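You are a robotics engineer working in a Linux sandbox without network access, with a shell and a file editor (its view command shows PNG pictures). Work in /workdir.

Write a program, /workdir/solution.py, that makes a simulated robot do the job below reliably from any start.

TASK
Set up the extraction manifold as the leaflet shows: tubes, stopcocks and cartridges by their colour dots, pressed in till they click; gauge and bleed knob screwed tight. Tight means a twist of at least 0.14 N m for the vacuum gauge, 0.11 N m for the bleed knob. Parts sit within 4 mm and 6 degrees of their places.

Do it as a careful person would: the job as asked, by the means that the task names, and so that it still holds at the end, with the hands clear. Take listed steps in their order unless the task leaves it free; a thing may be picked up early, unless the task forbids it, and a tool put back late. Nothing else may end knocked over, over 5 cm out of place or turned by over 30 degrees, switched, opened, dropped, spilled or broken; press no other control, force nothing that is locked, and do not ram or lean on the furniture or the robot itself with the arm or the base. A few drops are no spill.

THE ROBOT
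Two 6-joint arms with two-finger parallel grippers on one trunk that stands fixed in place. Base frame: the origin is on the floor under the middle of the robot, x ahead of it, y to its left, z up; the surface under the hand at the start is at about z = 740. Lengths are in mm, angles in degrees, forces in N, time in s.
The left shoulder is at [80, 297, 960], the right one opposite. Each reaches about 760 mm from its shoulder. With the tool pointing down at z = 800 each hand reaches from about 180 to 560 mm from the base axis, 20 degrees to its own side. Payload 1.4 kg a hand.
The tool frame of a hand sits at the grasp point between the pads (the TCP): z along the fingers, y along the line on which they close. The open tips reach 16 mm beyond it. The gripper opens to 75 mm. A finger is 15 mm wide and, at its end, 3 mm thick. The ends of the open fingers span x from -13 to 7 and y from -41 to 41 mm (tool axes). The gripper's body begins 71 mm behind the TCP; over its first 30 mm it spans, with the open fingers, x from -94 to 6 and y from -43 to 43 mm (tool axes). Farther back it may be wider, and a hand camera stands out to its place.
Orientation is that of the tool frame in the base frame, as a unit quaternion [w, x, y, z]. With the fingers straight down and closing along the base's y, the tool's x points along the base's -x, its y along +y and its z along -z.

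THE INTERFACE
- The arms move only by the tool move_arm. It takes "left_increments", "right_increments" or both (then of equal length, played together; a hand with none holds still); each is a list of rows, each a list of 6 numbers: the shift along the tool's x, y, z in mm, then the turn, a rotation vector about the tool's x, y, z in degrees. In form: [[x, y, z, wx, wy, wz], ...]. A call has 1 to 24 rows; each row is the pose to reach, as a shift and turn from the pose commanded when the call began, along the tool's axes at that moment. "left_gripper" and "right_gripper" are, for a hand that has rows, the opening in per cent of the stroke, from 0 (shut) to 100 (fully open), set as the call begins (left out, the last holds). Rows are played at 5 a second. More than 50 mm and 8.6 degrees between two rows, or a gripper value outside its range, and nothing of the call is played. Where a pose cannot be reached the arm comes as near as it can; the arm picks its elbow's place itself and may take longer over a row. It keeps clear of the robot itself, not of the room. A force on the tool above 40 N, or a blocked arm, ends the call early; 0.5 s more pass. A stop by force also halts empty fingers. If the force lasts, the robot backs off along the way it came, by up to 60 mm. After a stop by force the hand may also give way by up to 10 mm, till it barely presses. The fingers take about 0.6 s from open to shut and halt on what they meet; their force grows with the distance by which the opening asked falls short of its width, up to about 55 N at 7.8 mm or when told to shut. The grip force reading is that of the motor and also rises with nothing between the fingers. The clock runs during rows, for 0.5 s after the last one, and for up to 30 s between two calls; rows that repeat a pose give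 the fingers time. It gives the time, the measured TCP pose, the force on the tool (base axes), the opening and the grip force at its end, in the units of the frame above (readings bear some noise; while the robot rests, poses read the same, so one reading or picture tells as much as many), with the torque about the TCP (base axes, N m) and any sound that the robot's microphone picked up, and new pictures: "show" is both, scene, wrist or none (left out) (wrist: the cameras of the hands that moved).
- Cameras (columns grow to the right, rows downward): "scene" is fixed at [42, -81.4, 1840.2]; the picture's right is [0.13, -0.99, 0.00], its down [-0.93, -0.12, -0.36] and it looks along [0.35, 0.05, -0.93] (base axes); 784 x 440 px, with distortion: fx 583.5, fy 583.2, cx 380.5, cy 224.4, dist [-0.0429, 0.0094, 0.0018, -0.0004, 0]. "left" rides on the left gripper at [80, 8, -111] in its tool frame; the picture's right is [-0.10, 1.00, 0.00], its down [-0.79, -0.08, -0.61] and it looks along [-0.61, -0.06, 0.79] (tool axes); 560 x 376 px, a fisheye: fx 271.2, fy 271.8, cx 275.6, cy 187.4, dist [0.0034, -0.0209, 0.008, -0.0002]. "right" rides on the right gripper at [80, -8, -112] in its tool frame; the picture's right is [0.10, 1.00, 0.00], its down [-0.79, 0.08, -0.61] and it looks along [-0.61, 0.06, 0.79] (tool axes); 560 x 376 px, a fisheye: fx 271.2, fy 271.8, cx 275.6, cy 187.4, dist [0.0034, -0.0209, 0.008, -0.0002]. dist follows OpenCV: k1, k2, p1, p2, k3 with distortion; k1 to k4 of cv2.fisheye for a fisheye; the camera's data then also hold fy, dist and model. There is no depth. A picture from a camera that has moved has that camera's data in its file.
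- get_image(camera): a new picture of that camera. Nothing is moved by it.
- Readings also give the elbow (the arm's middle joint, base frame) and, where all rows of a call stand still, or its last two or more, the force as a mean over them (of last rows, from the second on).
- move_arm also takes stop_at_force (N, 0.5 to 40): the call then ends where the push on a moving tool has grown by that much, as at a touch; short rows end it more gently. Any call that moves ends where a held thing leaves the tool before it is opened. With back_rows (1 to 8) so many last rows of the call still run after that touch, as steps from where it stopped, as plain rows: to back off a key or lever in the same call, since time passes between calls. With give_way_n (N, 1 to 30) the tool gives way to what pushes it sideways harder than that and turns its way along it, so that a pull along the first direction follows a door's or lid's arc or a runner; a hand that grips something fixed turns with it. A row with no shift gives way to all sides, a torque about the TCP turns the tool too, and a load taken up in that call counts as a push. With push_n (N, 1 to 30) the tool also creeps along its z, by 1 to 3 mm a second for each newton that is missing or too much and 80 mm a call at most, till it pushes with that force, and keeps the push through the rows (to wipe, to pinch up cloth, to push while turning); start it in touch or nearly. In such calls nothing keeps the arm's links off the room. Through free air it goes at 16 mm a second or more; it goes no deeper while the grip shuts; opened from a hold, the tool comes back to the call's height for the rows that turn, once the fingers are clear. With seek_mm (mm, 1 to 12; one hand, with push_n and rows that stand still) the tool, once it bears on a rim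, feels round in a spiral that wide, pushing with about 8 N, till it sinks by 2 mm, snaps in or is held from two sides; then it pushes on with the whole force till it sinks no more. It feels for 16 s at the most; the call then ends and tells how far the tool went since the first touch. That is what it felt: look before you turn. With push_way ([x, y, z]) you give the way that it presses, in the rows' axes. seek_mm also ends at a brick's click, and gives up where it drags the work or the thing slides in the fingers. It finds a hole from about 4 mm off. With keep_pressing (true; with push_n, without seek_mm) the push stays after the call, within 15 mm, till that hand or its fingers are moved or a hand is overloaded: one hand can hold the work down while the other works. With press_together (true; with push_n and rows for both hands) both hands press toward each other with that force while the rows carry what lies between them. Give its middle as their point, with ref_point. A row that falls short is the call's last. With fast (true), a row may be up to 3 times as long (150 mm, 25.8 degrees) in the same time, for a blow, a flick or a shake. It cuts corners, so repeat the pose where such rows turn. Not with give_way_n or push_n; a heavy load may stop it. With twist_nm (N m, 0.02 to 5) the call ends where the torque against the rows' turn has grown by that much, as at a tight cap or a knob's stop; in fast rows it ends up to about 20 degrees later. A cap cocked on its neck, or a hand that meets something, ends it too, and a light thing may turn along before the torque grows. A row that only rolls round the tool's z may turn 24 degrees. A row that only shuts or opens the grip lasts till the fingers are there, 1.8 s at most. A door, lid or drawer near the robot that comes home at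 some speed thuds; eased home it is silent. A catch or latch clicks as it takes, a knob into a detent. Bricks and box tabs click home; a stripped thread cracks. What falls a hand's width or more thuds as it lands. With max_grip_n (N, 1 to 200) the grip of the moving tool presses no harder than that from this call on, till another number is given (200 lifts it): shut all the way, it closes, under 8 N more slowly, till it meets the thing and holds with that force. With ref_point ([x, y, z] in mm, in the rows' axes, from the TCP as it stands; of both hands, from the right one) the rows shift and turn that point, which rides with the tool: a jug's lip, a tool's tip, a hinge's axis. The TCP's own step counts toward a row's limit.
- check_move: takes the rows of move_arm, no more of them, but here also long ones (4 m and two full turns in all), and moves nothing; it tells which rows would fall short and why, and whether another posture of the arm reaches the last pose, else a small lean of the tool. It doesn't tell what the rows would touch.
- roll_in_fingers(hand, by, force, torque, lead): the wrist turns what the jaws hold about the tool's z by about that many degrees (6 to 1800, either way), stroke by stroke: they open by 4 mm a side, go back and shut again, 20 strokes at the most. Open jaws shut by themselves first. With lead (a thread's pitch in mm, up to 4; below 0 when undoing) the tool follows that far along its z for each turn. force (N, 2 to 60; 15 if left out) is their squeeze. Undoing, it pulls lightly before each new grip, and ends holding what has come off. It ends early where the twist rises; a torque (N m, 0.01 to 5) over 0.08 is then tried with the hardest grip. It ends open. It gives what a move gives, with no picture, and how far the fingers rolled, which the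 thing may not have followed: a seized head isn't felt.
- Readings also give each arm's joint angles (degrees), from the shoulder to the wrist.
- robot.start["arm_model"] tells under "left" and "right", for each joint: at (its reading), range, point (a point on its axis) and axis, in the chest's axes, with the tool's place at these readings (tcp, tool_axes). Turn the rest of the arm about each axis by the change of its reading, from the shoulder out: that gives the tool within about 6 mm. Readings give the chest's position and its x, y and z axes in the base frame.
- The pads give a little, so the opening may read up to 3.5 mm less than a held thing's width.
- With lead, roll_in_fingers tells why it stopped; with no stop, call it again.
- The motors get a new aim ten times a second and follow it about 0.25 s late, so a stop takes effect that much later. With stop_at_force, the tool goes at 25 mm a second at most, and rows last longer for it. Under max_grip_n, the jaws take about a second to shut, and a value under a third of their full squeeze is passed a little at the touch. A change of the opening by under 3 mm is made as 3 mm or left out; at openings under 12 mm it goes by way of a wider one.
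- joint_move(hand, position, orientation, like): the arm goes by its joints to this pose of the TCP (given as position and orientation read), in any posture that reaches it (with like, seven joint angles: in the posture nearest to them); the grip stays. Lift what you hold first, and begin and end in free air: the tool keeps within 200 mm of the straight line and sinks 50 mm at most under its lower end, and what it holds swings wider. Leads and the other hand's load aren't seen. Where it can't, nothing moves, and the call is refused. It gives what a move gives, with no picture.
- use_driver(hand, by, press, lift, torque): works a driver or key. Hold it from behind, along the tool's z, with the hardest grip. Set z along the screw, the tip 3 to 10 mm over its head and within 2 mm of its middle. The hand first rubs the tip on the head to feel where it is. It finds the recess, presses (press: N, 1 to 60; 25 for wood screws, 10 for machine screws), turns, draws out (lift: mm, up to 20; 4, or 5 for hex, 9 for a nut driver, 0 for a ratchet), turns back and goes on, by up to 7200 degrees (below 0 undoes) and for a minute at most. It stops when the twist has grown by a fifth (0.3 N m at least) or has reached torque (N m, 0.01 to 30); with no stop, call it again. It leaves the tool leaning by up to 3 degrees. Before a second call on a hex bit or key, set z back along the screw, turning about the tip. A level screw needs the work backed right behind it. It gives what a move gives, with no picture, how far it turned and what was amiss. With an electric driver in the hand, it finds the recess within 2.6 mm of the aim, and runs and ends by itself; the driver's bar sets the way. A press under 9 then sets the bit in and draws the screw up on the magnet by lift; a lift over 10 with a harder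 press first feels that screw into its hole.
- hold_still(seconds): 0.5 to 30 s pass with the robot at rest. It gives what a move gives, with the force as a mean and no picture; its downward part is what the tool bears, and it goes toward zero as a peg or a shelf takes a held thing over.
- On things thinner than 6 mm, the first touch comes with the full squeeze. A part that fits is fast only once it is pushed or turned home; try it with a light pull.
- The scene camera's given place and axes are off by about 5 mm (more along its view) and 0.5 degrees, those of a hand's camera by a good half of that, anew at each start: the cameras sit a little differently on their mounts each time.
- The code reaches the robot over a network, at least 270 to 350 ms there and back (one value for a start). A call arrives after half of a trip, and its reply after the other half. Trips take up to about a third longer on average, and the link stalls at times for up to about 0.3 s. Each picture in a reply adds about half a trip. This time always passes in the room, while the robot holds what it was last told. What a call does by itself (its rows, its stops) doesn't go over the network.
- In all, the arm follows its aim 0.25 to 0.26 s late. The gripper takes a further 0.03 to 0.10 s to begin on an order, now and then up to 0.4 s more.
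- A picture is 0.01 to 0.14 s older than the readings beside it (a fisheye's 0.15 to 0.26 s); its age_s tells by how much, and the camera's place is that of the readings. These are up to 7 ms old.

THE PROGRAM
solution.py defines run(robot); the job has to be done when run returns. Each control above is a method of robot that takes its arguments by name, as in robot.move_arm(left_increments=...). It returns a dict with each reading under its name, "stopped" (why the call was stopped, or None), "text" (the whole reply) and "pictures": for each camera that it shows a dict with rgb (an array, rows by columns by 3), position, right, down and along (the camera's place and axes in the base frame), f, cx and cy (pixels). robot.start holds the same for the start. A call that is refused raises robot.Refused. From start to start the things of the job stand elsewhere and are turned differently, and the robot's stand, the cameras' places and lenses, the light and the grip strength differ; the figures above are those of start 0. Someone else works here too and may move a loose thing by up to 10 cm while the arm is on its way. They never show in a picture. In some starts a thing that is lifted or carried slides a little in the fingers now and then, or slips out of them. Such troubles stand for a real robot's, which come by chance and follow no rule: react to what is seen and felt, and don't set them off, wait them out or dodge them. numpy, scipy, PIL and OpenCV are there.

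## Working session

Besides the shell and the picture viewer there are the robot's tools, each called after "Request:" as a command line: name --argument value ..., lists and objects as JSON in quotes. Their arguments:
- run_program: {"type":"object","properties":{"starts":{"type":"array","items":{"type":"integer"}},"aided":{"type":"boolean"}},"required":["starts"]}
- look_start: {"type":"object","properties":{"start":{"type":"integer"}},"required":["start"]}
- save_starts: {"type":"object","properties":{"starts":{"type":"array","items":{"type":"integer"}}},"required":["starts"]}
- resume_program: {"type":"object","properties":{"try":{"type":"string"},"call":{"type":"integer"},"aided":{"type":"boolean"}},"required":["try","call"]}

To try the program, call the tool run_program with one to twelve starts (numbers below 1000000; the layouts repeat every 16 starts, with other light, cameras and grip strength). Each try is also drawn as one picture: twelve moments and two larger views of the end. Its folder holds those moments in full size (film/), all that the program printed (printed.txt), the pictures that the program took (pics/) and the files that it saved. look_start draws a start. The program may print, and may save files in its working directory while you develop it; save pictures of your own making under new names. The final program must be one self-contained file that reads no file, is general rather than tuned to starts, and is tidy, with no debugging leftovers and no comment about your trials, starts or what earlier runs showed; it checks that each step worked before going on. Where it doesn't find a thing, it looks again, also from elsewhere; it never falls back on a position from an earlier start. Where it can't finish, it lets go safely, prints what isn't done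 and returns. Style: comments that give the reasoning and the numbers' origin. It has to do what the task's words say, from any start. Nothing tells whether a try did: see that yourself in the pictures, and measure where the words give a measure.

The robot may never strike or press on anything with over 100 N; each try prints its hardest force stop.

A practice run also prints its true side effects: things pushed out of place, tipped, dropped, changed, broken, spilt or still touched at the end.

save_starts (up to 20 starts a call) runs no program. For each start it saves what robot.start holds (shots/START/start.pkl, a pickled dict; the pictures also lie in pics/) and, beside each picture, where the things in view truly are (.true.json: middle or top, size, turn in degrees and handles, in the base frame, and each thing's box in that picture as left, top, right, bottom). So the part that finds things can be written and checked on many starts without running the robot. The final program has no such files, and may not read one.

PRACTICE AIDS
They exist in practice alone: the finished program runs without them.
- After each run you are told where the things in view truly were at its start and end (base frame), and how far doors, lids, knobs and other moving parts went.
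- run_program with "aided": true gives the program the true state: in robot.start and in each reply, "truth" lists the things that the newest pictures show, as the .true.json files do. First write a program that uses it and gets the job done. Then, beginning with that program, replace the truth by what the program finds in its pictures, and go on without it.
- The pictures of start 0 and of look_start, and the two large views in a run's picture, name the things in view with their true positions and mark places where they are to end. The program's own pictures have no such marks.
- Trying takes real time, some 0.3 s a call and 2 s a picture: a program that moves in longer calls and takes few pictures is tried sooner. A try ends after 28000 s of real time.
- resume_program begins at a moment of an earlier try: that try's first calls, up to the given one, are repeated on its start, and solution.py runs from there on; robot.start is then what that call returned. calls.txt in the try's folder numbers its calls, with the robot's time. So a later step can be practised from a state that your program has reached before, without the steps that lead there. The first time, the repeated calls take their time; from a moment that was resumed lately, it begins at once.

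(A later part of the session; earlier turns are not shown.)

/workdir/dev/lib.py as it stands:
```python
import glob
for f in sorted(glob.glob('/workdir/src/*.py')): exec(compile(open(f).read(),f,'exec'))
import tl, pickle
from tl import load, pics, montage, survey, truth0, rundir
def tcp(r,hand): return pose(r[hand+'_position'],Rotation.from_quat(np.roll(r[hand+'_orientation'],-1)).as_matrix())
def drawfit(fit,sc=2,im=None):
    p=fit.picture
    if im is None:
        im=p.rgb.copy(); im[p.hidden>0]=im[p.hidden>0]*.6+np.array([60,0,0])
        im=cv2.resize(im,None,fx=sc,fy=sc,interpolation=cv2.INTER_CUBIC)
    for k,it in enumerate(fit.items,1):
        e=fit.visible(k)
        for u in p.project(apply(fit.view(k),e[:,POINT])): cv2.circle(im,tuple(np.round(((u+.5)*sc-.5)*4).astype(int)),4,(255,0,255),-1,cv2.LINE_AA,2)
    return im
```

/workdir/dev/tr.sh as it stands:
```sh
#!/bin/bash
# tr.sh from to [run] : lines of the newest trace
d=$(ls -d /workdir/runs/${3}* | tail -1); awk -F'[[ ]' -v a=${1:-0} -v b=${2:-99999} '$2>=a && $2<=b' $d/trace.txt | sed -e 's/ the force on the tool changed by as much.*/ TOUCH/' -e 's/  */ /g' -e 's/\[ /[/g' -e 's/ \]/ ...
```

```bash
cd /workdir && cat dev/t26.py; echo -----; cat dev/t27.py; echo -----; cat dev/lay.py; echo -----; cat dev/mo.py; echo ----; cat dev/t19.py; echo ----; cat dev/t17.py; for f in dev/x4.py dev/x5.py dev/x6.py; do echo "## $f"; cat $f; done
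```

```text
from t10 import full
from lib import *
import sys
def explore(s,t,w,places,span,slack):
    at=t.pose; up=at[:3,2]; res={}
    solids=Solids(FURNITURE+[x for q in w.placed() for x in q.solids()])
    standing=abs(up[2])>.9
    for h in HANDS:
      for az in (range(0,360,5) if standing else (heading(up),heading(-up))):
        for lean in range(-60,71,5):
          for tilt in (0,10,-10,20,-20,30,-30,40,-40):
            for height,beyond in places:
                T=pose(apply(at,(0,0,height)),turn(2,az)@turn(0,tilt)@turn(1,180-lean))@pose((0,0,-beyond))
                q=posture(h,T)
                if leeway(q).min()<2: continue
                if leeway(posture(h,raised(T,20))).min()<2: continue
                c=clearance(h,q,span+2*slack,solids if standing and not tilt else Solids(FURNITURE+[x for q_ in w.placed([t]) for x in q_.solids()]),within=8)
                if c>0.8: res.setdefault((h[0],abs(tilt)),[]).append((round(c,1),round(az),lean,tilt,height,beyond,int(leeway(q).min())))
    print(s,t.name,at[:3,3].round())
    for k in sorted(res): print('   ',k,len(res[k]),max(res[k],key=lambda r:min(r[0],5)+min(r[-1],10)/3))
for s in (3,5,9): w=full(s); explore(s,w.gauge,w,((30,4),(30,9),(34,11)),42,6)
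w=full(14); explore(14,w.knob,w,((22,8),(22,11)),26,6)
for s in (0,2,4,5,6,10,11):
    w=full(s); t=[t for t in w.parts['cartridge'] if t.seat is None][0]; explore(s,t,w,((45,11),(45,13),(25,11),(25,13),(58,13)),16,4)
-----
from t10 import full
from lib import *
from scipy.optimize import minimize
import sys
def explore(s,t,w,heights,beyonds,gap,tmax,without=()):
    at=t.pose; up=at[:3,2]; standing=abs(up[2])>.9
    solids=Solids(FURNITURE+[x for q in w.placed([t,*without]) for x in q.solids()]); rng=np.random.default_rng(0)
    for h in HANDS:
      def T_(p):
        az,lean,tilt,height,beyond,side=p
        if not standing: az=heading(up) if np.cos(np.radians(az-heading(up)))>0 else heading(-up)
        return pose(apply(at,(0,0,np.clip(height,*heights))),turn(2,az)@turn(0,np.clip(tilt,-tmax,tmax))@turn(1,180-lean))@pose((np.clip(side,-4,4),0,-np.clip(beyond,*beyonds)))
      def f(p):
        q=posture(h,T_(p)); l=leeway(q).min()-2
        err=apart(links(h,q)[6],T_(p))[0]
        return -min(clearance(h,q,gap,solids,within=10),l*2-err*3+2)
      P=[np.r_[rng.uniform(-180,180),rng.uniform(-50,70),rng.uniform(-tmax,tmax),rng.uniform(*heights),rng.uniform(*beyonds),0] for _ in range(3000)]
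      P=sorted(P,key=f)[:5]
      R=[minimize(f,p,method='Nelder-Mead',options=dict(maxfev=500,initial_simplex=np.vstack([p,p+np.diag([8,8,8,2,2,2])]))) for p in P]
      r=min(R,key=lambda r:r.fun); print(s,t.name,h,tmax,beyonds,round(-r.fun,1),r.x.round(),posture(h,T_(r.x)).round())
w=full(3)
for tm,b in ((25,(4,12)),(45,(4,14)),(45,(4,20))): explore(3,w.gauge,w,(24,37),b,52,tm,[w.lid,w.rack])
w=full(5); t=[t for t in w.parts['cartridge'] if t.seat is None][0]
explore(5,t,w,(15,65),(8,13),23,25,[w.gauge]+w.parts['tube'])
w=full(10); t=[t for t in w.parts['cartridge'] if t.seat is None][0]
explore(10,t,w,(15,65),(8,13),23,25,[w.gauge]+w.parts['tube'])
-----
from t10 import full
from lib import *
def draw(w,label='',S=.42,extra=()):
    im=np.full((int(800*S),int(1400*S),3),255,np.uint8); P=lambda p:(int((700-p[1])*S),int((850-p[0])*S))
    col=dict(tank=(160,160,0),rack=(120,120,120),lid=(0,170,220),tray=(200,120,80),stand=(90,90,90),leaflet=(0,0,0),gauge=(0,0,255),knob=(0,130,255),cartridge=(200,0,150))
    cv2.rectangle(im,P((179,428)),P((50,-428)),(210,210,210),-1)
    for h in HANDS:
        for r in (480,620): cv2.circle(im,P(shoulder(h)),int(r*S),(220,220,220),1)
    for t in w.placed():
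        for T,half,r in t.solids():
            c=apply(T,np.array(list(itertools.product((-1,1),repeat=3)))*half); cv2.polylines(im,[cv2.convexHull(np.array([P(p) for p in c]))],True,col.get(t.kind,(0,160,0)),1)
        if t.kind in('rack','lid'): cv2.circle(im,P(apply(t.pose,(-90,-28,0))),3,(0,0,255),-1)
    cv2.putText(im,str(label),(5,20),0,.7,(0,0,0),2); im[:,-1]=0; im[-1]=0
    return im
if __name__=='__main__':
    ims=[draw(full(s),s) for s in range(16)]
    cv2.imwrite('/workdir/v/a.png',np.vstack([np.hstack(ims[i:i+3]+[ims[0]*0]*(3-len(ims[i:i+3]))) for i in range(0,16,3)]))
-----
import sys,glob,cv2,numpy as np
# mo.py run cols scale n1 n2 ... : montage of overlay pictures (r prefix = raw)
d=sorted(glob.glob(f'/workdir/runs/{sys.argv[1]}*'))[-1]; cols=int(sys.argv[2]); crop=sys.argv[3]; ims=[]
for a in sys.argv[4:]:
    if a[0]=='r':
        im=cv2.imread(sorted(glob.glob(f'{d}/pics/{int(a[1:]):03d}_*.png'))[0]); im=cv2.resize(im[::-1,::-1] if im.shape[1]==560 else im,(1120,752),interpolation=cv2.INTER_CUBIC)
    else: im=cv2.imread(f'{d}/f{int(a):04d}.jpg')
    im=im[260:752,280:840].copy() if crop=='c' else cv2.resize(im,None,fx=float(crop),fy=float(crop),interpolation=cv2.INTER_AREA)
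    cv2.putText(im,a,(4,18),0,.6,(0,255,255),2); ims.append(im)
while len(ims)%cols: ims.append(0*ims[0])
cv2.imwrite('/workdir/v/a.png',np.vstack([np.hstack(ims[i:i+cols]) for i in range(0,len(ims),cols)]))
----
from rp import *
import sys
def held(run,n,sc=6,box=(250,300,105,175)):
    job=state(run,n); w=job.world
    for t in w.things: t.paint(t.colour)
    V=views(job,run); v=V[n]; v.load,v.hold=v.arm.load,v.arm.hold
    fit,seen=job.match(v); print(n,fit.last['count'],round(fit.last['share'],2),fit.change(seen[v.load]).round(1) if v.load in seen else None)
    im=drawfit(fit,sc); c=(fit.picture.project(apply(inverse(v.arm.mount),(0,0,12)))*sc).astype(int)
    return np.ascontiguousarray(im[max(0,c[1]-55*sc):c[1]+45*sc,c[0]-28*sc:c[0]+28*sc][::-1,::-1,::-1])
if __name__=='__main__':
    ims=[held(*(lambda r,n:(r,int(n)))(*a.split(':'))) for a in sys.argv[1:]]
    h=min(i.shape[0] for i in ims); cv2.imwrite('/workdir/v/a.png',np.hstack([i[:h] for i in ims]))
----
from lib import *
import sys
np.set_printoptions(precision=2,suppress=True,linewidth=200)
def calls(run):
    f=open(glob.glob(f'/workdir/runs/{run}*/log.pkl')[0],'rb')
    while True:
        try: yield pickle.load(f)
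        except EOFError: return
def wrench(o,h): return np.r_[o[h+'_wrist_force'],o[h+'_ft_torque']]
def tau(h,q,o):
    R=links(h,q)[6][:3,:3]; J=joint_slopes(h,q); w=wrench(o,h)
    return J[:3].T@(R.T@w[:3])/1000*57.3+J[3:].T@(R.T@w[3:])
if __name__=='__main__':
  X=[];Y=[]
  for run in sys.argv[1:]:
    aim={}
    for n,name,kw,o in calls(run):
        for h in HANDS:
            if h+'_position' not in o: continue
            T=tcp(o,h)
            if h not in aim: aim[h]=T
            if name=='move_arm' and h+'_increments' in kw:
                aim[h]=aim[h]@from_row(np.array(kw[h+'_increments'][-1]))
                if o['stopped'] or 'push_n' in kw or 'out of reach' in o['text']: aim[h]=T; continue
                q=posture(h,T); d=np.linalg.solve(joint_slopes(h,q),to_row(inverse(T)@aim[h])); t=tau(h,q,o)
                if np.linalg.norm(wrench(o,h)[:3])<2.5 and np.abs(wrench(o,h)[3:]).max()<.12: aim[h]=aim[h]@from_row(.3*to_row(inverse(aim[h])@T))
                else: X.append(t); Y.append(d)
                if np.linalg.norm(wrench(o,h)[:3])>12: print(run,n,wrench(o,h),d,t)
  X=np.array(X);Y=np.array(Y)
  for j in range(6):
    a=np.polyfit(X[:,j],Y[:,j],1); print(j,len(X),'deg/Nm',-a[0].round(3),'k',(-57.3/a[0]).round(0),'range',X[:,j].std().round(2),'res',(Y[:,j]-np.polyval(a,X[:,j])).std().round(2))
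## dev/x4.py
def run(robot):
    robot,job=begin(robot); job=Handler(robot); rng=np.random.default_rng(1); out=[]
    job.arms['left'].swing(PARKED); job.arms['right'].swing(PARKED)
    body=Solids(FURNITURE[1:])
    for h in HANDS:
        arm=job.arms[h]; arm.swing(np.array([20,25,100,30,90,0.])); n=0
        while n<(260 if h=='right' else 80):
            T=tool_pose((0,SIDE[h]*rng.uniform(-560,180),rng.uniform(755,960)),rng.uniform(-130,130),rng.uniform(-30,85))
            xs=[x for x in range(480,120,-5) if leeway(posture(h,pose((x,0,0))@T)).min()>3]
            c=np.array([clearance(h,posture(h,pose((x,0,0))@T),40,body,within=70) for x in xs])
            if len(xs)<8 or c[0]<45 or c.min()>12: continue
            i=max(0,np.flatnonzero(c<45)[0]-1); xs=xs[i:i+22]
            if (np.diff(xs)!=-5).any(): continue
            Ts=[pose((x,0,0))@T for x in xs]; Ts=[pose((30,0,60))@Ts[0]]+Ts
            try: r=robot.check_move(**{h+'_increments':[to_row(inverse(arm.read)@A).tolist() for A in Ts]})
            except robot.Refused as e: r={'text':'REF '+str(e)}
            out.append((h,Ts,r['text'])); n+=1
        arm.swing(PARKED)
    pickle.dump(out,open('body.pkl','wb')); print(out[-1][2][:600]); print(out[-2][2][:600])
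## dev/x5.py
def run(robot):
    robot,job=begin(robot,('015',278)); w=job.world; t=w.gauge; arm=job.arms['right']
    arm.grip(0,max_grip_n=200); base=arm.aim; q=posture('right',base); J=joint_slopes('right',q)
    for j,a in enumerate((.4,.6,.8,3,3,4)):
        for s in (.5,1,0,-.5,-1,0):
            dq=np.zeros(6); dq[j]=a*s; T=links('right',q+dq)[6]
            r=to_row(inverse(arm.aim)@T); arm.play([r/2,r,r])
## dev/x6.py
def step(job,t,seat,local,depth,press=0,s1=5,s2=2.5):
    w=job.world; a=Site(w,t,None,t.pose,26 if t.kind in('tube','cartridge') and t.seat else 8,s1); b=Site(w,t,seat,local,depth,s2); way=transfer(a,b)
    say('STEP',t.name,way and (way[1],way[2].key,way[2].azimuth,way[3].azimuth))
    if not way: return
    _,h,g1,g2=way; arm=job.arms[h]; spin=g2.frame@inverse(g1.frame)
    job.take(arm,a,g1); job.put(arm,b,spin); say('off',job.offset(arm,b.place()@spin)); job.match(arm.view()); checkpoint(job)
    if press:
        aim=arm.aim
        if job.shift(arm,-14*EZ,20,stop_at_force=press): arm.play([to_row(inverse(arm.aim)@raised(arm.read,0))])
        say('off',job.offset(arm,b.place()@spin)); job.match(arm.view()); say('off',job.offset(arm,b.place()@spin))
    job.release(arm,g2.span+2*s2,b.lift if t.kind!='rack' else 50)
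    if t.kind in('rack','lid'):
        w.put(t,b.place()); job.belief.loosen(t,(1,1,1,.1,.1,.3),0)
    else: t.pose=b.place()@spin; t.seat=seat
    job.match(arm.view()); checkpoint(job)
def run(robot):
    robot,job=begin(robot,('017',153)); w=job.world
    try:
        a=job.arms['right']; a.aim=a.read
        step(job,w.lid,w.tank,pose((0,0,102)),20,0,8,5); say(to_row(inverse(w.tank.pose)@w.lid.pose))
        for t in w.parts['stopcock'][:3]: step(job,t,w.lid,pose((PORTS[t.colour],0,34)),8,28,4,2.5)
        step(job,w.plug,w.lid,pose((90,0,34)),8,28,4,2.5)
    except Exception: traceback.print_exc(file=sys.stdout)
```

```bash
cd /workdir/dev && cat t6.py | head -40; python lay.py && echo ok; cat ../runs/021_start1/printed.txt | tail -20; W=230 ./tr.sh 0 80 017 | cut -c1-230 | tail -60
```

```text
from bag import *
import time,sys
def hide_hand(p,mount,gap):
    v=inverse(mount)
    for sg in (1,-1):
        F=FINGER*(1,sg,1)+(0,sg*gap/2,0)
        p.hide(apply(v,F[F[:,2]>-31])); p.hide(apply(v,F[F[:,2]<-29]))
    p.hide(apply(v,BODY))
def layout(s):
    L=pickle.load(open(f'lay{s}.pkl','rb')); w=World(); T=truth0(s)
    for t in w.things[:8]: t.pose=L[t.name]
    if s==15: w.gauge.pose=w.knob.pose=None
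    if s==6: w.gauge.pose=None
    old={}
    for t in (w.rack,w.lid):
        q=T['manifold '+t.kind]; old[t]=t.pose; t.pose=spun(2,q['yaw'],q['centre'][:2]+[740])
    A=[];B=[]
    for kind,name,order in (('tube','collection tube','green purple red blue yellow'),('stopcock','stopcock','yellow blue purple red green'),('cartridge','extraction cartridge','purple red green yellow blue')):
        for q,x,c in zip(w.parts[kind],TRAY_X,order.split()):
            q.paint(c); q.local=pose((x,*TRAY_ROWS[kind][:2]))
            if f'{c} {name}' in T and kind=='tube': A.append(q.local[:2,3]);B.append(T[f'{c} {name}']['centre'][:2])
    A=np.array(A);B=np.array(B); a=(A-A.mean(0))@[1,1j]; b=(B-B.mean(0))@[1,1j]; yaw=np.degrees(np.angle((b*a.conj()).sum()))
    w.tray.pose=spun(2,yaw,(0,0,740)); w.tray.pose[:2,3]=B.mean(0)-w.tray.pose[:2,:2]@A.mean(0)
    lying='blue' if s in(5,10) else 'purple'
    for kind in TRAY_ROWS:
        for q in w.parts[kind]:
            if kind=='cartridge' and q.colour==lying: q.pose=L[q.name]
            else: q.pose=w.tray.pose@q.local; q.seat=w.tray
    w.plug.pose=w.tray.pose@pose((105,-48,22)); w.plug.seat=w.tray
    return w
if __name__=='__main__':
  obs=[]
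  for s in map(int,sys.argv[1:]):
    w=layout(s); P=pics(survey(s)); t0=time.time()
    p=Picture([p for p in P if p[1]=='scene'][-1][2]); f=Fit(p,p.place,pose(),[4,4,7,.5,.5,.5])
    for t in (w.lid,w.rack,w.tray): f.add(w.edges(t),t.pose,[.3,.3,0,0,0,.3],screens=w.screens())
    for t in (w.tank,w.stand,w.leaflet):
        if t.pose is not None:
            k=f.add(w.edges(t),t.pose,[10,10,0,0,0,1.5],screens=w.screens())
            if k: t.pose=f.pose(k)
ok
[56 90s] STEP knob (right, (-5, 22, 8), 340, 190)
[57 93s] l 12 d [-53. 171.8 120.6] err [0.1 -0.3 -0.2] 0.5 at [276.1 557.1 976.5] F [-1.3 -1.3 0.] T [0 4 3] gap 75.1 
[58 96s] r 14 d [75.3 156.9 -173.1] err [-0.7 0.3 1.8] 0.2 at [349.5 -396.4 801.8] F [0.7 -0.1 -0.5] T [3 2 -1] gap 41.9 {open: 42.0}
[59 97s] look r d [-3.1 -0.5 0.3 -0. -0.3 0.1] rack:101/74 leaflet:11/65 knob:16/89
[60 98s] r 3 d [-2.1 1.9 -13.5] err [-0.2 0.4 -0.3] 0.3 at [349.7 -396.1 787.7] F [-0.4 0.5 -0.3] T [-1 -1 -1] gap 41.9 
[61 99s] r 5 d [0.3 -1. -17.5] err [0.1 -0.5 0.1] 0.3 at [349.9 -397. 770.2] F [0.6 0.4 0.6] T [-3 0 -1] gap 41.9 {stop_at_force: 10}
[62 100s] r 1 d [-0.1 0.2 -0.3] err [-0. -0.3 -0.2] 0.2 at [349.8 -396.8 769.9] F [-0.2 0.8 1.2] T [4 1 -1] gap 24.3 {max_grip_n: 200, open: 0.0}
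[63 102s] r 4 d [0.5 -0.9 27.9] err [0.6 -1. -2.1] 0.1 at [350.4 -397.8 797.8] F [-0.3 0.3 -0.9] T [1 0 -4] gap 24.3 
[64 105s] r 4 d [-18.9 6.4 34.] err [1. -0.2 -1.] 0.1 at [331.5 -391.3 831.8] F [1.8 -0.1 -0.6] T [1 -6 -4] gap 24.3 
[65 112s] r 23 d [-2.8 247.5 105.2] err [-0.6 0.3 0.1] 0.2 at [324.2 -140.6 935.8] F [0.7 1.3 -0.4] T [5 -1 0] gap 24.3 
[66 114s] r 4 d [-7.2 14.2 5.1] err [-0.5 0.2 -0.9] 0.3 at [316.8 -126.5 940.8] F [0.6 -0.1 -0.2] T [2 0 -2] gap 24.3 
[67 116s] r 7 d [-0.3 0.3 -116.9] err [-0.9 -0.3 2.] 0.4 at [316.4 -127. 823.7] F [0.5 0.6 0.9] T [-2 3 -1] gap 24.3 
[68 117s] look r d [1.5 -0.9 1.2 -0.1 0.1 0.] tank:107/96 stand:32/91 leaflet:29/97 HELD? 0 0.0
[69 119s] r 3 d [0.9 1. -14.5] err [1. -0.5 -0.6] 0.0 at [318. -127.3 808.1] F [-0.5 -0.7 0.5] T [-6 0 2] gap 24.3 
[70 121s] r 1 d [-1.1 0.5 -0.2] err [-0.1 0. -0.8] 0.1 at [316.9 -126.8 807.9] F [0.2 -0.6 -1.] T [3 -2 0] gap 24.3 
[71 122s] look r d [1.2 -0.5 0.6 -0. 0. 0.1] tank:91/93 stand:31/94 leaflet:27/100 HELD? 0 0.0
[72 123s] r 1 d [-0.9 -0. -1.9] err [-0.2 -0.5 0.5] 0.3 at [316.9 -127.3 805.7] F [-0.2 -0.4 -0.7] T [2 1 0] gap 24.3 
[73 125s] r 1 d [-0.2 0.2 -0.5] err [-0.4 -0.3 0.] 0.4 at [316.6 -127.1 805.2] F [-0.1 -0.3 -0.3] T [1 -2 2] gap 24.3 
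[74 126s] r 1 d [0.1 0.6 -1.2] err [-0.3 0.3 -1.2] 0.3 at [316.8 -126.5 804.] F [0.4 0.2 -1.1] T [-1 4 -4] gap 24.3 
[75 128s] r 6 d [0.5 -0.6 -1.7] err [0.1 -0.6 13.6] 0.2 at [317.3 -127.1 802.3] F [0.5 1.6 1.1] T [-5 7 -5] gap 24.3 {stop_at_force: 6} stopped in row 3 (right hand): TOUCH
[75 128s] off [-0.5 0. 10.6 -0.1 0.1 0.2]
[76 129s] look r d [0. 0.1 -0.3 -0. 0. 0.] tank:90/98 stand:30/91 leaflet:24/96 HELD? 0 0.0
[76 129s] CHECKPOINT 
[77 130s] r 1 d [-0.1 -0.8 0.1] err [0. 0. 0.] 0.1 at [317.1 -127.1 802.6] F [0.2 -0.6 0.2] T [2 0 0] gap 31.3 {open: 31.0}
[78 131s] r 4 d [-0.2 -0.3 28.2] err [-0.2 0.2 -1.7] 0.2 at [317. -127. 830.9] F [0.4 -0.1 -0.1] T [2 0 -2] gap 31.3 
[79 132s] look r d [-0.1 0. 0.3 0. 0. 0.] tank:110/99 stand:33/97 leaflet:31/97
[79 132s] CHECKPOINT 
[79 132s] STEP rack (right, (90, 15), 0, 0)
[80 134s] r 7 d [0.7 -2.5 118.9] err [0.4 -0.9 -0.5] 0.1 at [317.4 -127.5 950.2] F [-0.3 0. -1.1] T [-1 -2 0] gap 31.3 
```

View /workdir/v/a.png

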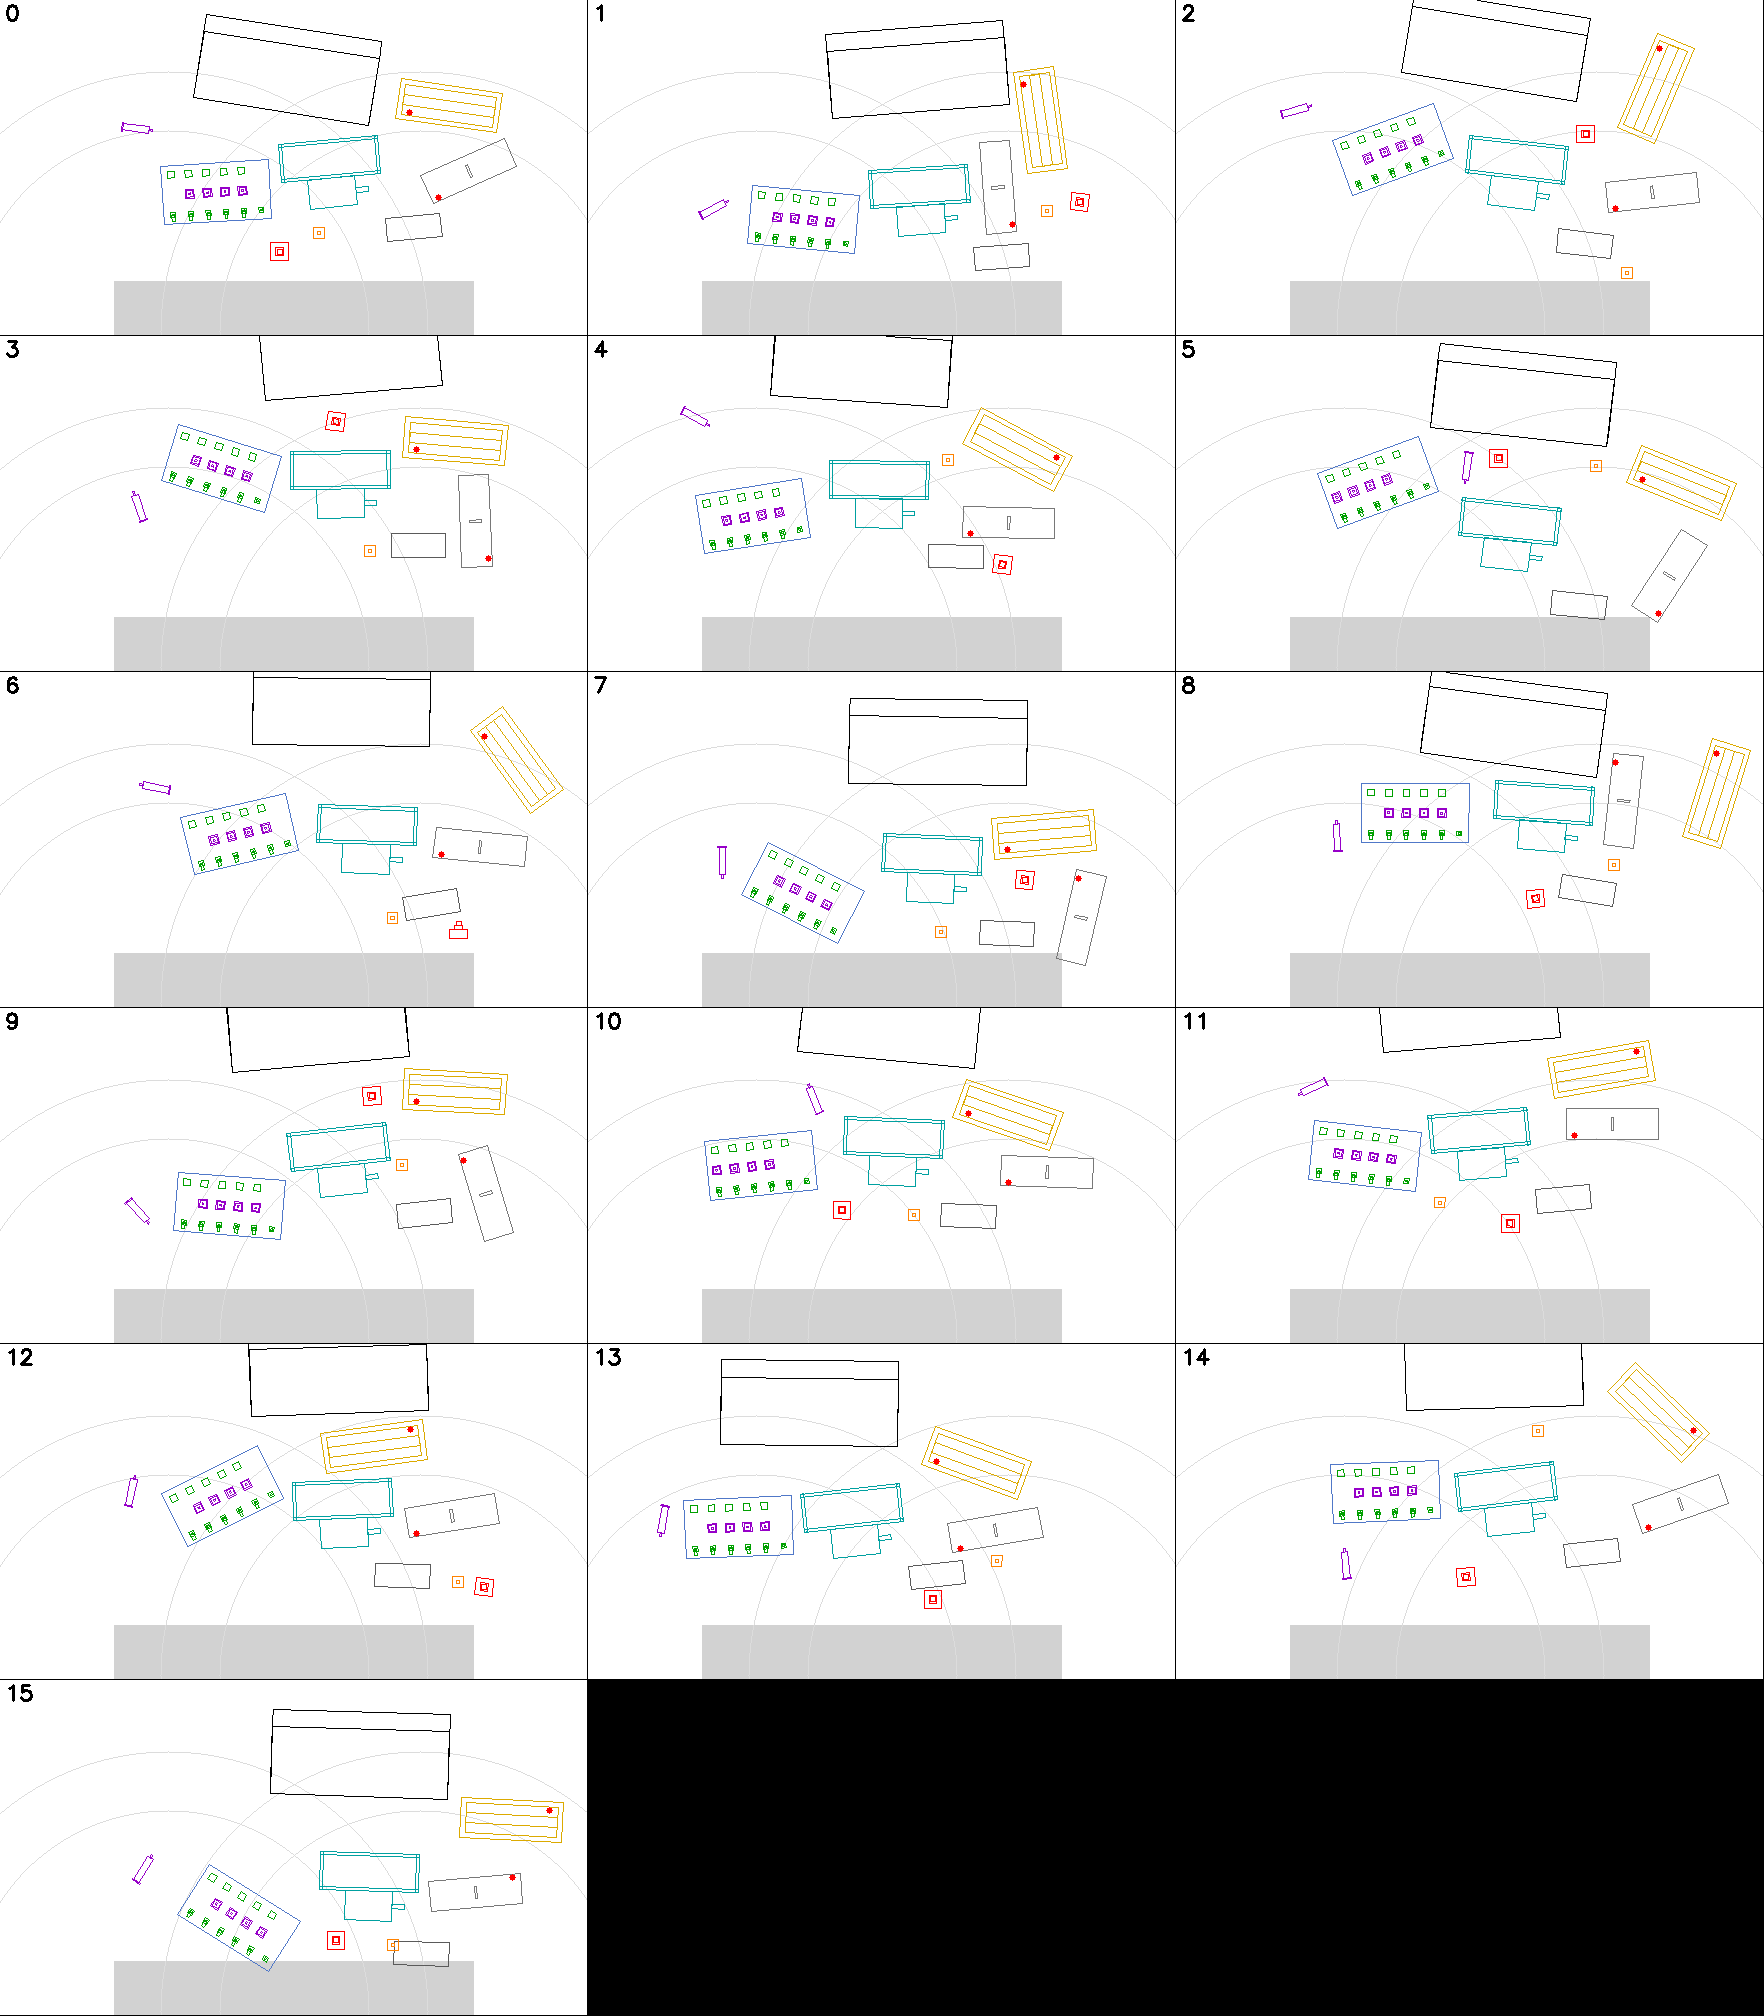

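View /workdir/start0/pics/000_scene.png

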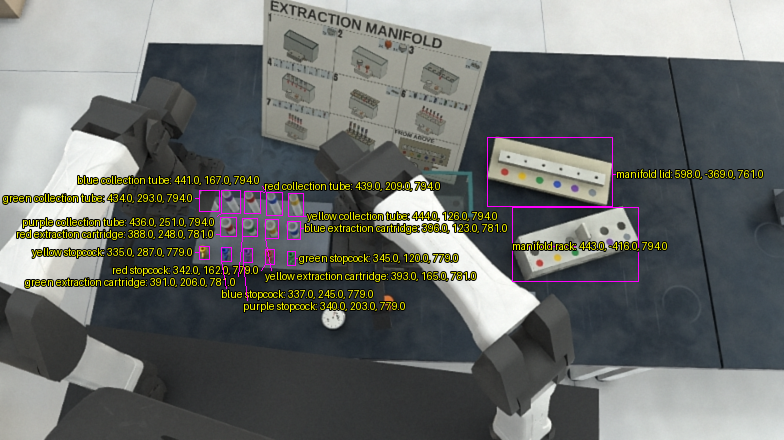

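```bash
cd /workdir/dev && W=200 ./tr.sh 153 222 019 | cut -c1-200
```

```text
[153 184s] STEP lid (right, (180, 15, 0), 0, 0)
[154 185s] r 4 d [-0.5 0.5 35.1] err [-0.5 0.7 -0.2] 0.1 at [404.2 -36.7 942.3] F [0.7 0.3 -0.9] T [2 -2 -2] gap 20.0 
[155 189s] r 21 d [157.9 -340.4 -122.8] err [-0.7 0.7 3.] 0.3 at [564.7 -377.2 821.4] F [3. -0.5 0.] T [1 4 3] gap 40.0 {open: 40.0}
[156 190s] look r d [-1.3 0.4 -1.2 -0. -0. -0.] lid:131/87 leaflet:44/100
[157 191s] r 3 d [-0.3 -1.6 -15.] err [0.1 -0.6 0.9] 0.1 at [565.5 -378.6 807.3] F [0.2 0.1 0.4] T [0 2 -1] gap 40.0 
[158 192s] r 5 d [0. 0.9 -19.6] err [-0. 0.2 -0.7] 0.3 at [565.4 -377.8 787.7] F [0.5 -0.2 1.] T [0 0 1] gap 40.0 {stop_at_force: 10}
[159 194s] r 1 d [0.1 -0.3 -0.1] err [0.1 -0.1 -0.8] 0.2 at [565.5 -378.1 787.6] F [-1.1 0.1 -0.1] T [-5 0 2] gap 23.8 {max_grip_n: 200, open: 0.0}
[160 195s] r 4 d [-2.6 0.1 25.1] err [-2.4 0.2 -4.8] 0.8 at [563.1 -377.9 812.7] F [-1.1 0.4 -3.1] T [0 -4 2] gap 23.8 
[161 199s] r 7 d [-80.9 -36.9 81.4] err [1.4 0.1 -1.7] 0.1 at [483.1 -414.5 894.6] F [-1.9 0.4 -3.4] T [-1 -1 -4] gap 23.8 
[162 201s] r 6 d [8.9 47.4 36.1] err [-0.4 -0. -2.] 0.8 at [491.6 -366.9 930.7] F [-3.4 -0.2 -3.4] T [-2 2 -2] gap 23.8 
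[163 206s] r 20 d [-83. 275.6 -2.9] err [-0.4 -0.5 -0.4] 0.4 at [407.4 -91. 925.8] F [-0.4 -1. -3.6] T [0 -1 0] gap 23.8 
[164 207s] look r d [1.4 -0.4 1. -0. 0.2 0.2] tray:47/58 leaflet:38/95 lid:89/77 HELD [0.4 0.2 0.3 0.2 0. 0.1]
[165 209s] r 2 d [0.1 0.9 -5.] err [0.4 -0.5 0.3] 0.2 at [408.4 -90.7 919.8] F [1.1 0.6 -1.6] T [-3 2 2] gap 23.8 
[166 210s] look r d [-0.2 -0.3 0.1 0. -0. -0.1] tank:16/73 leaflet:37/95 lid:90/78 HELD [0.4 0.2 0.3 0.3 -0. 0.1]
[167 212s] r 2 d [-1.2 -0.8 -4.2] err [-0.3 -0.7 -0.3] 0.2 at [407.7 -91. 915.8] F [0.5 0.1 -2.4] T [-6 -1 2] gap 23.8 
[168 213s] r 2 d [-0.1 0.7 -1.3] err [-0.4 0. 0.9] 0.1 at [407.6 -90.3 914.5] F [0.5 -0.4 -3.] T [2 -1 0] gap 23.8 
[169 218s] r 14 d [0.8 1.2 -24.2] err [0.4 1. 2.6] 0.4 at [408.4 -89.3 890.2] F [2. 1.6 0.2] T [-10 12 -2] gap 23.8 {stop_at_force: 6} stopped in row 14 (right hand): TOUCH
[169 218s] off [-1.1 0.5 -1.4 0. 0.1 0.4]
[170 219s] look r d [0. 0.4 -0.4 0. 0. -0.] tank:14/56 tray:48/66 leaflet:38/95 lid:88/76 HELD [0.3 0.2 0.3 0.2 -0.1 0.1]
[170 219s] CHECKPOINT 
[171 221s] r 1 d [0.7 -0.3 -0.1] err [0.9 0.1 0.3] 0.0 at [408.9 -89.4 890.9] F [-0.2 -0.4 0.6] T [-1 1 0] gap 33.7 {open: 34.0}
[172 222s] r 5 d [-0.2 -0.7 33.2] err [-0.2 -0.3 -1.7] 0.2 at [408.7 -89.7 924.2] F [-0.6 -0.2 -0.9] T [1 1 2] gap 33.7 
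[173 223s] look r d [0.4 0.4 0.5 -0. 0.1 0.] lid:122/85 tank:30/88 tray:163/82 leaflet:37/95
[173 223s] CHECKPOINT 
[173 223s] [-1.1 0.3 101.9 0. 0. 0.3]
[173 224s] STEP red stopcock (left, (15, 29, 7, 7), 70, 70)
[174 228s] r 23 d [-68. -411.5 41.7] err [-1. 0.1 0.3] 0.3 at [341.3 -500.8 970.2] F [-0.4 -0.2 0.] T [-1 3 0] gap 33.7 
[175 230s] r 9 d [-66. -56.8 4.4] err [-0.7 -0.3 -1.8] 0.3 at [275.3 -557.7 974.9] F [0.8 -0.3 0.3] T [0 -3 1] gap 33.7 
[176 234s] l 23 d [8.1 -386.8 -111.8] err [-0.1 1.3 -1.2] 0.2 at [278.2 172.2 861.7] F [0.4 0.4 0.1] T [3 2 1] gap 75.1 
[177 235s] l 1 d [-0.6 -0.6 -0.9] err [0.5 1.8 -1.7] 0.2 at [277.6 171.6 860.8] F [0.1 -0.2 0.] T [4 0 0] gap 75.1 
[178 236s] l 4 d [0.8 -0.9 -33.3] err [1.1 0.8 0.1] 0.1 at [278.2 170.6 827.5] F [-0.1 0.9 0.5] T [-4 2 -3] gap 19.6 {open: 20.0}
[179 237s] look l d [-0.8 -0.1 -0.3 0. 0.2 0.2] tray:306/92 tank:56/93 lid:9/56 stand:76/97
[180 238s] l 3 d [-3. 0.2 -13.9] err [-1.1 0.1 -1.] 0.4 at [275.6 170.1 814.5] F [-0.6 0.9 0.3] T [-1 -1 2] gap 19.6 
[181 240s] l 5 d [1.3 -0.7 -16.1] err [0.1 -0.7 1.] 0.3 at [276.8 169.3 798.4] F [-0.3 1. -0.1] T [1 2 -1] gap 19.6 {stop_at_force: 10}
[182 242s] l 1 d [-0.1 -0.1 -0.3] err [0. -0.8 0.7] 0.4 at [276.7 169.2 798.1] F [-0.7 0.5 7.1] T [0 8 0] gap 10.1 {max_grip_n: 200, open: 0.0}
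[183 245s] l 4 d [-0.7 0.4 28.6] err [-0.5 0.6 -1.5] 0.2 at [276.2 169.7 826.6] F [0.5 0.7 -0.5] T [0 -1 0] gap 10.1 
[184 248s] l 5 d [-0.2 -0.8 69.3] err [0. -0.5 -0.9] 0.1 at [276.2 169.3 895.7] F [-0.9 0.5 -0.8] T [-2 1 -2] gap 10.1 
[185 254s] l 13 d [126.2 -165.9 49.6] err [1.6 1.1 0.5] 0.3 at [401.3 3.6 944.2] F [-1. 0.6 -0.6] T [1 -2 1] gap 10.1 
[186 255s] look l d [-1.1 2.1 -0.2 -0.1 -0.1 -0.2] lid:152/83 tank:31/91 leaflet:51/77 stand:24/100 HELD? 0 0.0
[187 258s] l 6 d [-4.3 -3.1 -16.1] err [-1. 0.1 -1.] 0.4 at [398.5 2.2 928.8] F [-0.2 0. 1.3] T [3 1 0] gap 10.1 
[188 259s] look l d [0.6 -0.3 0.9 0. -0.1 0.] lid:144/80 tank:39/91 tray:36/88 stand:23/100 HELD? 0 0.0
[189 261s] l 2 d [2.3 -1. -1.1] err [1.1 -0.8 0.6] 0.1 at [400.6 1.2 926.7] F [-0.8 0.5 -0.2] T [0 2 0] gap 10.1 
[190 263s] l 2 d [-1.6 0.8 -4.5] err [-0.5 0. -1.4] 0.3 at [398.9 2. 922.1] F [2.9 -1.5 0.3] T [-1 4 -1] gap 10.1 
[191 267s] l 7 d [-0.9 -0.4 -6.8] err [-1.5 -0.3 5.8] 0.5 at [398. 1.6 915.3] F [-0.1 1.1 -0.1] T [4 -3 0] gap 10.1 {stop_at_force: 6} stopped in row 7 (left hand): TOUCH
[191 267s] off [0.1 -1.2 1.8 0.5 0.2 -0.1]
[192 269s] look l d [0. 0.2 -0.1 -0. -0.1 0.] lid:135/79 tank:41/91 tray:38/86 stand:22/100 HELD? 0 0.0
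[192 269s] CHECKPOINT 
[193 280s] l 20 d [-0.1 1.1 -3.7] err [-0. 1.2 10.6] 0.3 at [398. 3. 912.] F [0. 0.5 17.9] T [3 16 -2] gap 10.1 {stop_at_force: 28} heard: snap
[194 283s] l 1 d [0.7 0. 2.4] err [0.7 0. 2.4] 0.1 at [398.7 3. 914.4] F [1.6 -0.3 3.7] T [-6 -1 -3] gap 10.1 
[194 283s] off [-1.3 -0.2 0.9 0.6 -0.1 -0.1]
[195 284s] look l d [0.2 -0.6 -0.1 -0. -0. 0.1] lid:122/72 tank:41/91 tray:37/84 stand:22/100 HELD? 0 0.0
[195 284s] off [-0.8 -0.8 0.9 0.7 -0. -0.2]
[196 287s] l 1 d [-0.7 -0.2 -0.7] err [-0.1 -0.2 1.6] 0.5 at [397.5 2.3 913.7] F [-0.9 0. 0.] T [0 0 -2] gap 17.1 {open: 17.0}
[197 288s] l 4 d [0.9 -0.1 28.8] err [1. -0.2 -1.1] 0.2 at [398.5 2.1 942.6] F [-0.7 1.7 0.] T [1 2 -2] gap 17.1 
[198 289s] look l d [0.5 -0.7 -0.1 -0. 0.1 0.1] lid:163/82 tank:33/89 leaflet:49/82 stand:31/100
[198 289s] CHECKPOINT 
[198 290s] STEP yellow stopcock (left, (15, 29, 7, 8), 80, 80)
[199 293s] l 16 d [-5.1 294.5 30.7] err [-1.2 0.4 -0.9] 0.4 at [394.8 293.9 975.7] F [0.7 -0.6 -1.2] T [-1 0 3] gap 17.1 
[200 295s] l 10 d [-106.7 2. -148.6] err [0.2 -0.4 -0.5] 0.5 at [288.1 295.4 827.1] F [0.3 -0.2 0.7] T [0 -2 0] gap 20.2 {open: 20.0}
[201 296s] look l d [0.1 -0.3 0.1 -0. 0.1 0.3] lid:48/96 tank:55/92 tray:255/93
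[202 297s] l 2 d [0.8 2. -12.3] err [0.9 1. -0.5] 0.3 at [288.7 296.8 815.2] F [0.6 -0.3 1.1] T [5 2 4] gap 20.2 
[203 298s] l 5 d [-2.3 -0.2 -17.6] err [-1.6 0.8 -0.1] 0.4 at [286.2 296.6 797.6] F [-0.3 1.1 0.5] T [1 -1 0] gap 20.2 {stop_at_force: 10}
[204 300s] l 1 d [0.1 -0.2 -0.2] err [-1.5 0.6 -0.3] 0.4 at [286.3 296.4 797.3] F [0. -0.6 0.9] T [-1 1 0] gap 10.4 {max_grip_n: 200, open: 0.0}
[205 303s] l 4 d [0.4 -1.2 28.8] err [0.7 -1.2 -1.2] 0.1 at [286.9 295.2 826.2] F [-0.3 0. -0.3] T [-2 0 -4] gap 10.4 
[206 305s] l 4 d [0.1 -0.7 34.5] err [0.4 -0.7 -0.4] 0.2 at [287.3 294.4 860.8] F [0.2 -0.5 0.3] T [-2 0 1] gap 10.4 
[207 312s] l 18 d [100.3 -315.6 117.7] err [1.1 -0.1 -0.9] 0.4 at [386.1 -19.5 976.8] F [-1.2 2. -0.9] T [0 3 -3] gap 10.4 
[208 314s] l 4 d [13.6 -14.6 -33.9] err [-0.3 0.1 0.1] 0.2 at [399.7 -34. 942.8] F [0.5 -0.1 1.] T [-2 2 -1] gap 10.4 
[209 315s] look l d [-1.4 1.3 1.1 -0. 0.3 -0.2] lid:177/83 tank:21/91 tray:54/86 leaflet:54/83 HELD? 0 0.0
[210 318s] l 5 d [-0.9 -2.3 -14.4] err [0.4 -1. -1.1] 0.2 at [400.4 -35.1 927.5] F [1.6 -1.8 0.5] T [1 5 -2] gap 10.4 
[211 319s] look l d [0.5 0.3 0.5 -0. -0.1 0.] lid:163/78 tank:21/88 tray:51/85 HELD? 0 0.0
[212 321s] l 1 d [0.5 0.3 -2.3] err [0.4 -0.3 -0.6] 0.1 at [400.5 -34.4 924.4] F [1.9 -1.2 -0.1] T [0 1 2] gap 10.4 
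[213 322s] l 1 d [-0.2 0.5 -0.1] err [0.2 0.2 1.8] 0.4 at [400.3 -33.9 924.3] F [-1.9 2.4 -1.] T [0 -2 0] gap 10.4 
[214 326s] l 8 d [-1. 0.1 -8.8] err [-0.9 0.4 6.9] 0.4 at [399.3 -33.7 915.5] F [0.9 -0.5 -0.4] T [2 0 -2] gap 10.4 {stop_at_force: 6} stopped in row 7 (left hand): TOUCH
[214 326s] off [-0.4 -0.6 2.9 0.3 -0.1 0.1]
[215 327s] look l d [0.1 0.1 -0.2 0. -0.1 0.] lid:159/80 rack:23/74 tank:22/88 tray:53/88 HELD? 0 0.0
[215 327s] CHECKPOINT 
[216 336s] l 20 d [-0. 0.8 -4.7] err [0. 0.6 9.4] 0.7 at [399.1 -33. 911.] F [-2.4 2.4 14.4] T [7 5 0] gap 10.4 {stop_at_force: 28} heard: snap
[217 338s] l 1 d [1.2 0.8 1.6] err [1.2 0.8 1.6] 0.2 at [400.3 -32.2 912.6] F [-0.9 0.3 1.6] T [14 6 0] gap 10.4 
[217 338s] off [-1.5 0.9 0.2 1. -0.7 0.2]
[218 339s] look l d [0.7 -1.3 -0.6 0.1 -0. 0.1] lid:152/77 rack:26/76 tank:22/88 tray:48/86 HELD? 0 0.0
[218 340s] off [-0.2 -0.3 1.2 1.1 -0.7 0.1]
[219 342s] l 1 d [-0.9 -0.8 -0.7] err [0.2 -0.1 1.5] 0.3 at [398.3 -34.3 912.9] F [-0.8 1.2 0.3] T [0 2 0] gap 17.5 {open: 17.0}
[220 343s] l 4 d [1.2 -0.3 28.8] err [1.5 -0.4 -1.2] 0.3 at [399.9 -34.7 941.8] F [-1.2 1.9 -0.5] T [-1 -1 0] gap 17.5 
[221 344s] look l d [0.2 0.5 0. -0. -0. -0.] lid:189/83 tank:21/91 tray:51/85
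[221 344s] CHECKPOINT 
[221 345s] STEP green stopcock (right, (15, 29, 7, 11), 110, 110)
[222 348s] l 23 d [-12.3 508.9 34.6] err [-0.1 -0.5 1.] 0.4 at [390.6 472. 980.2] F [0.2 0. -0.7] T [0 1 4] gap 17.5 
```

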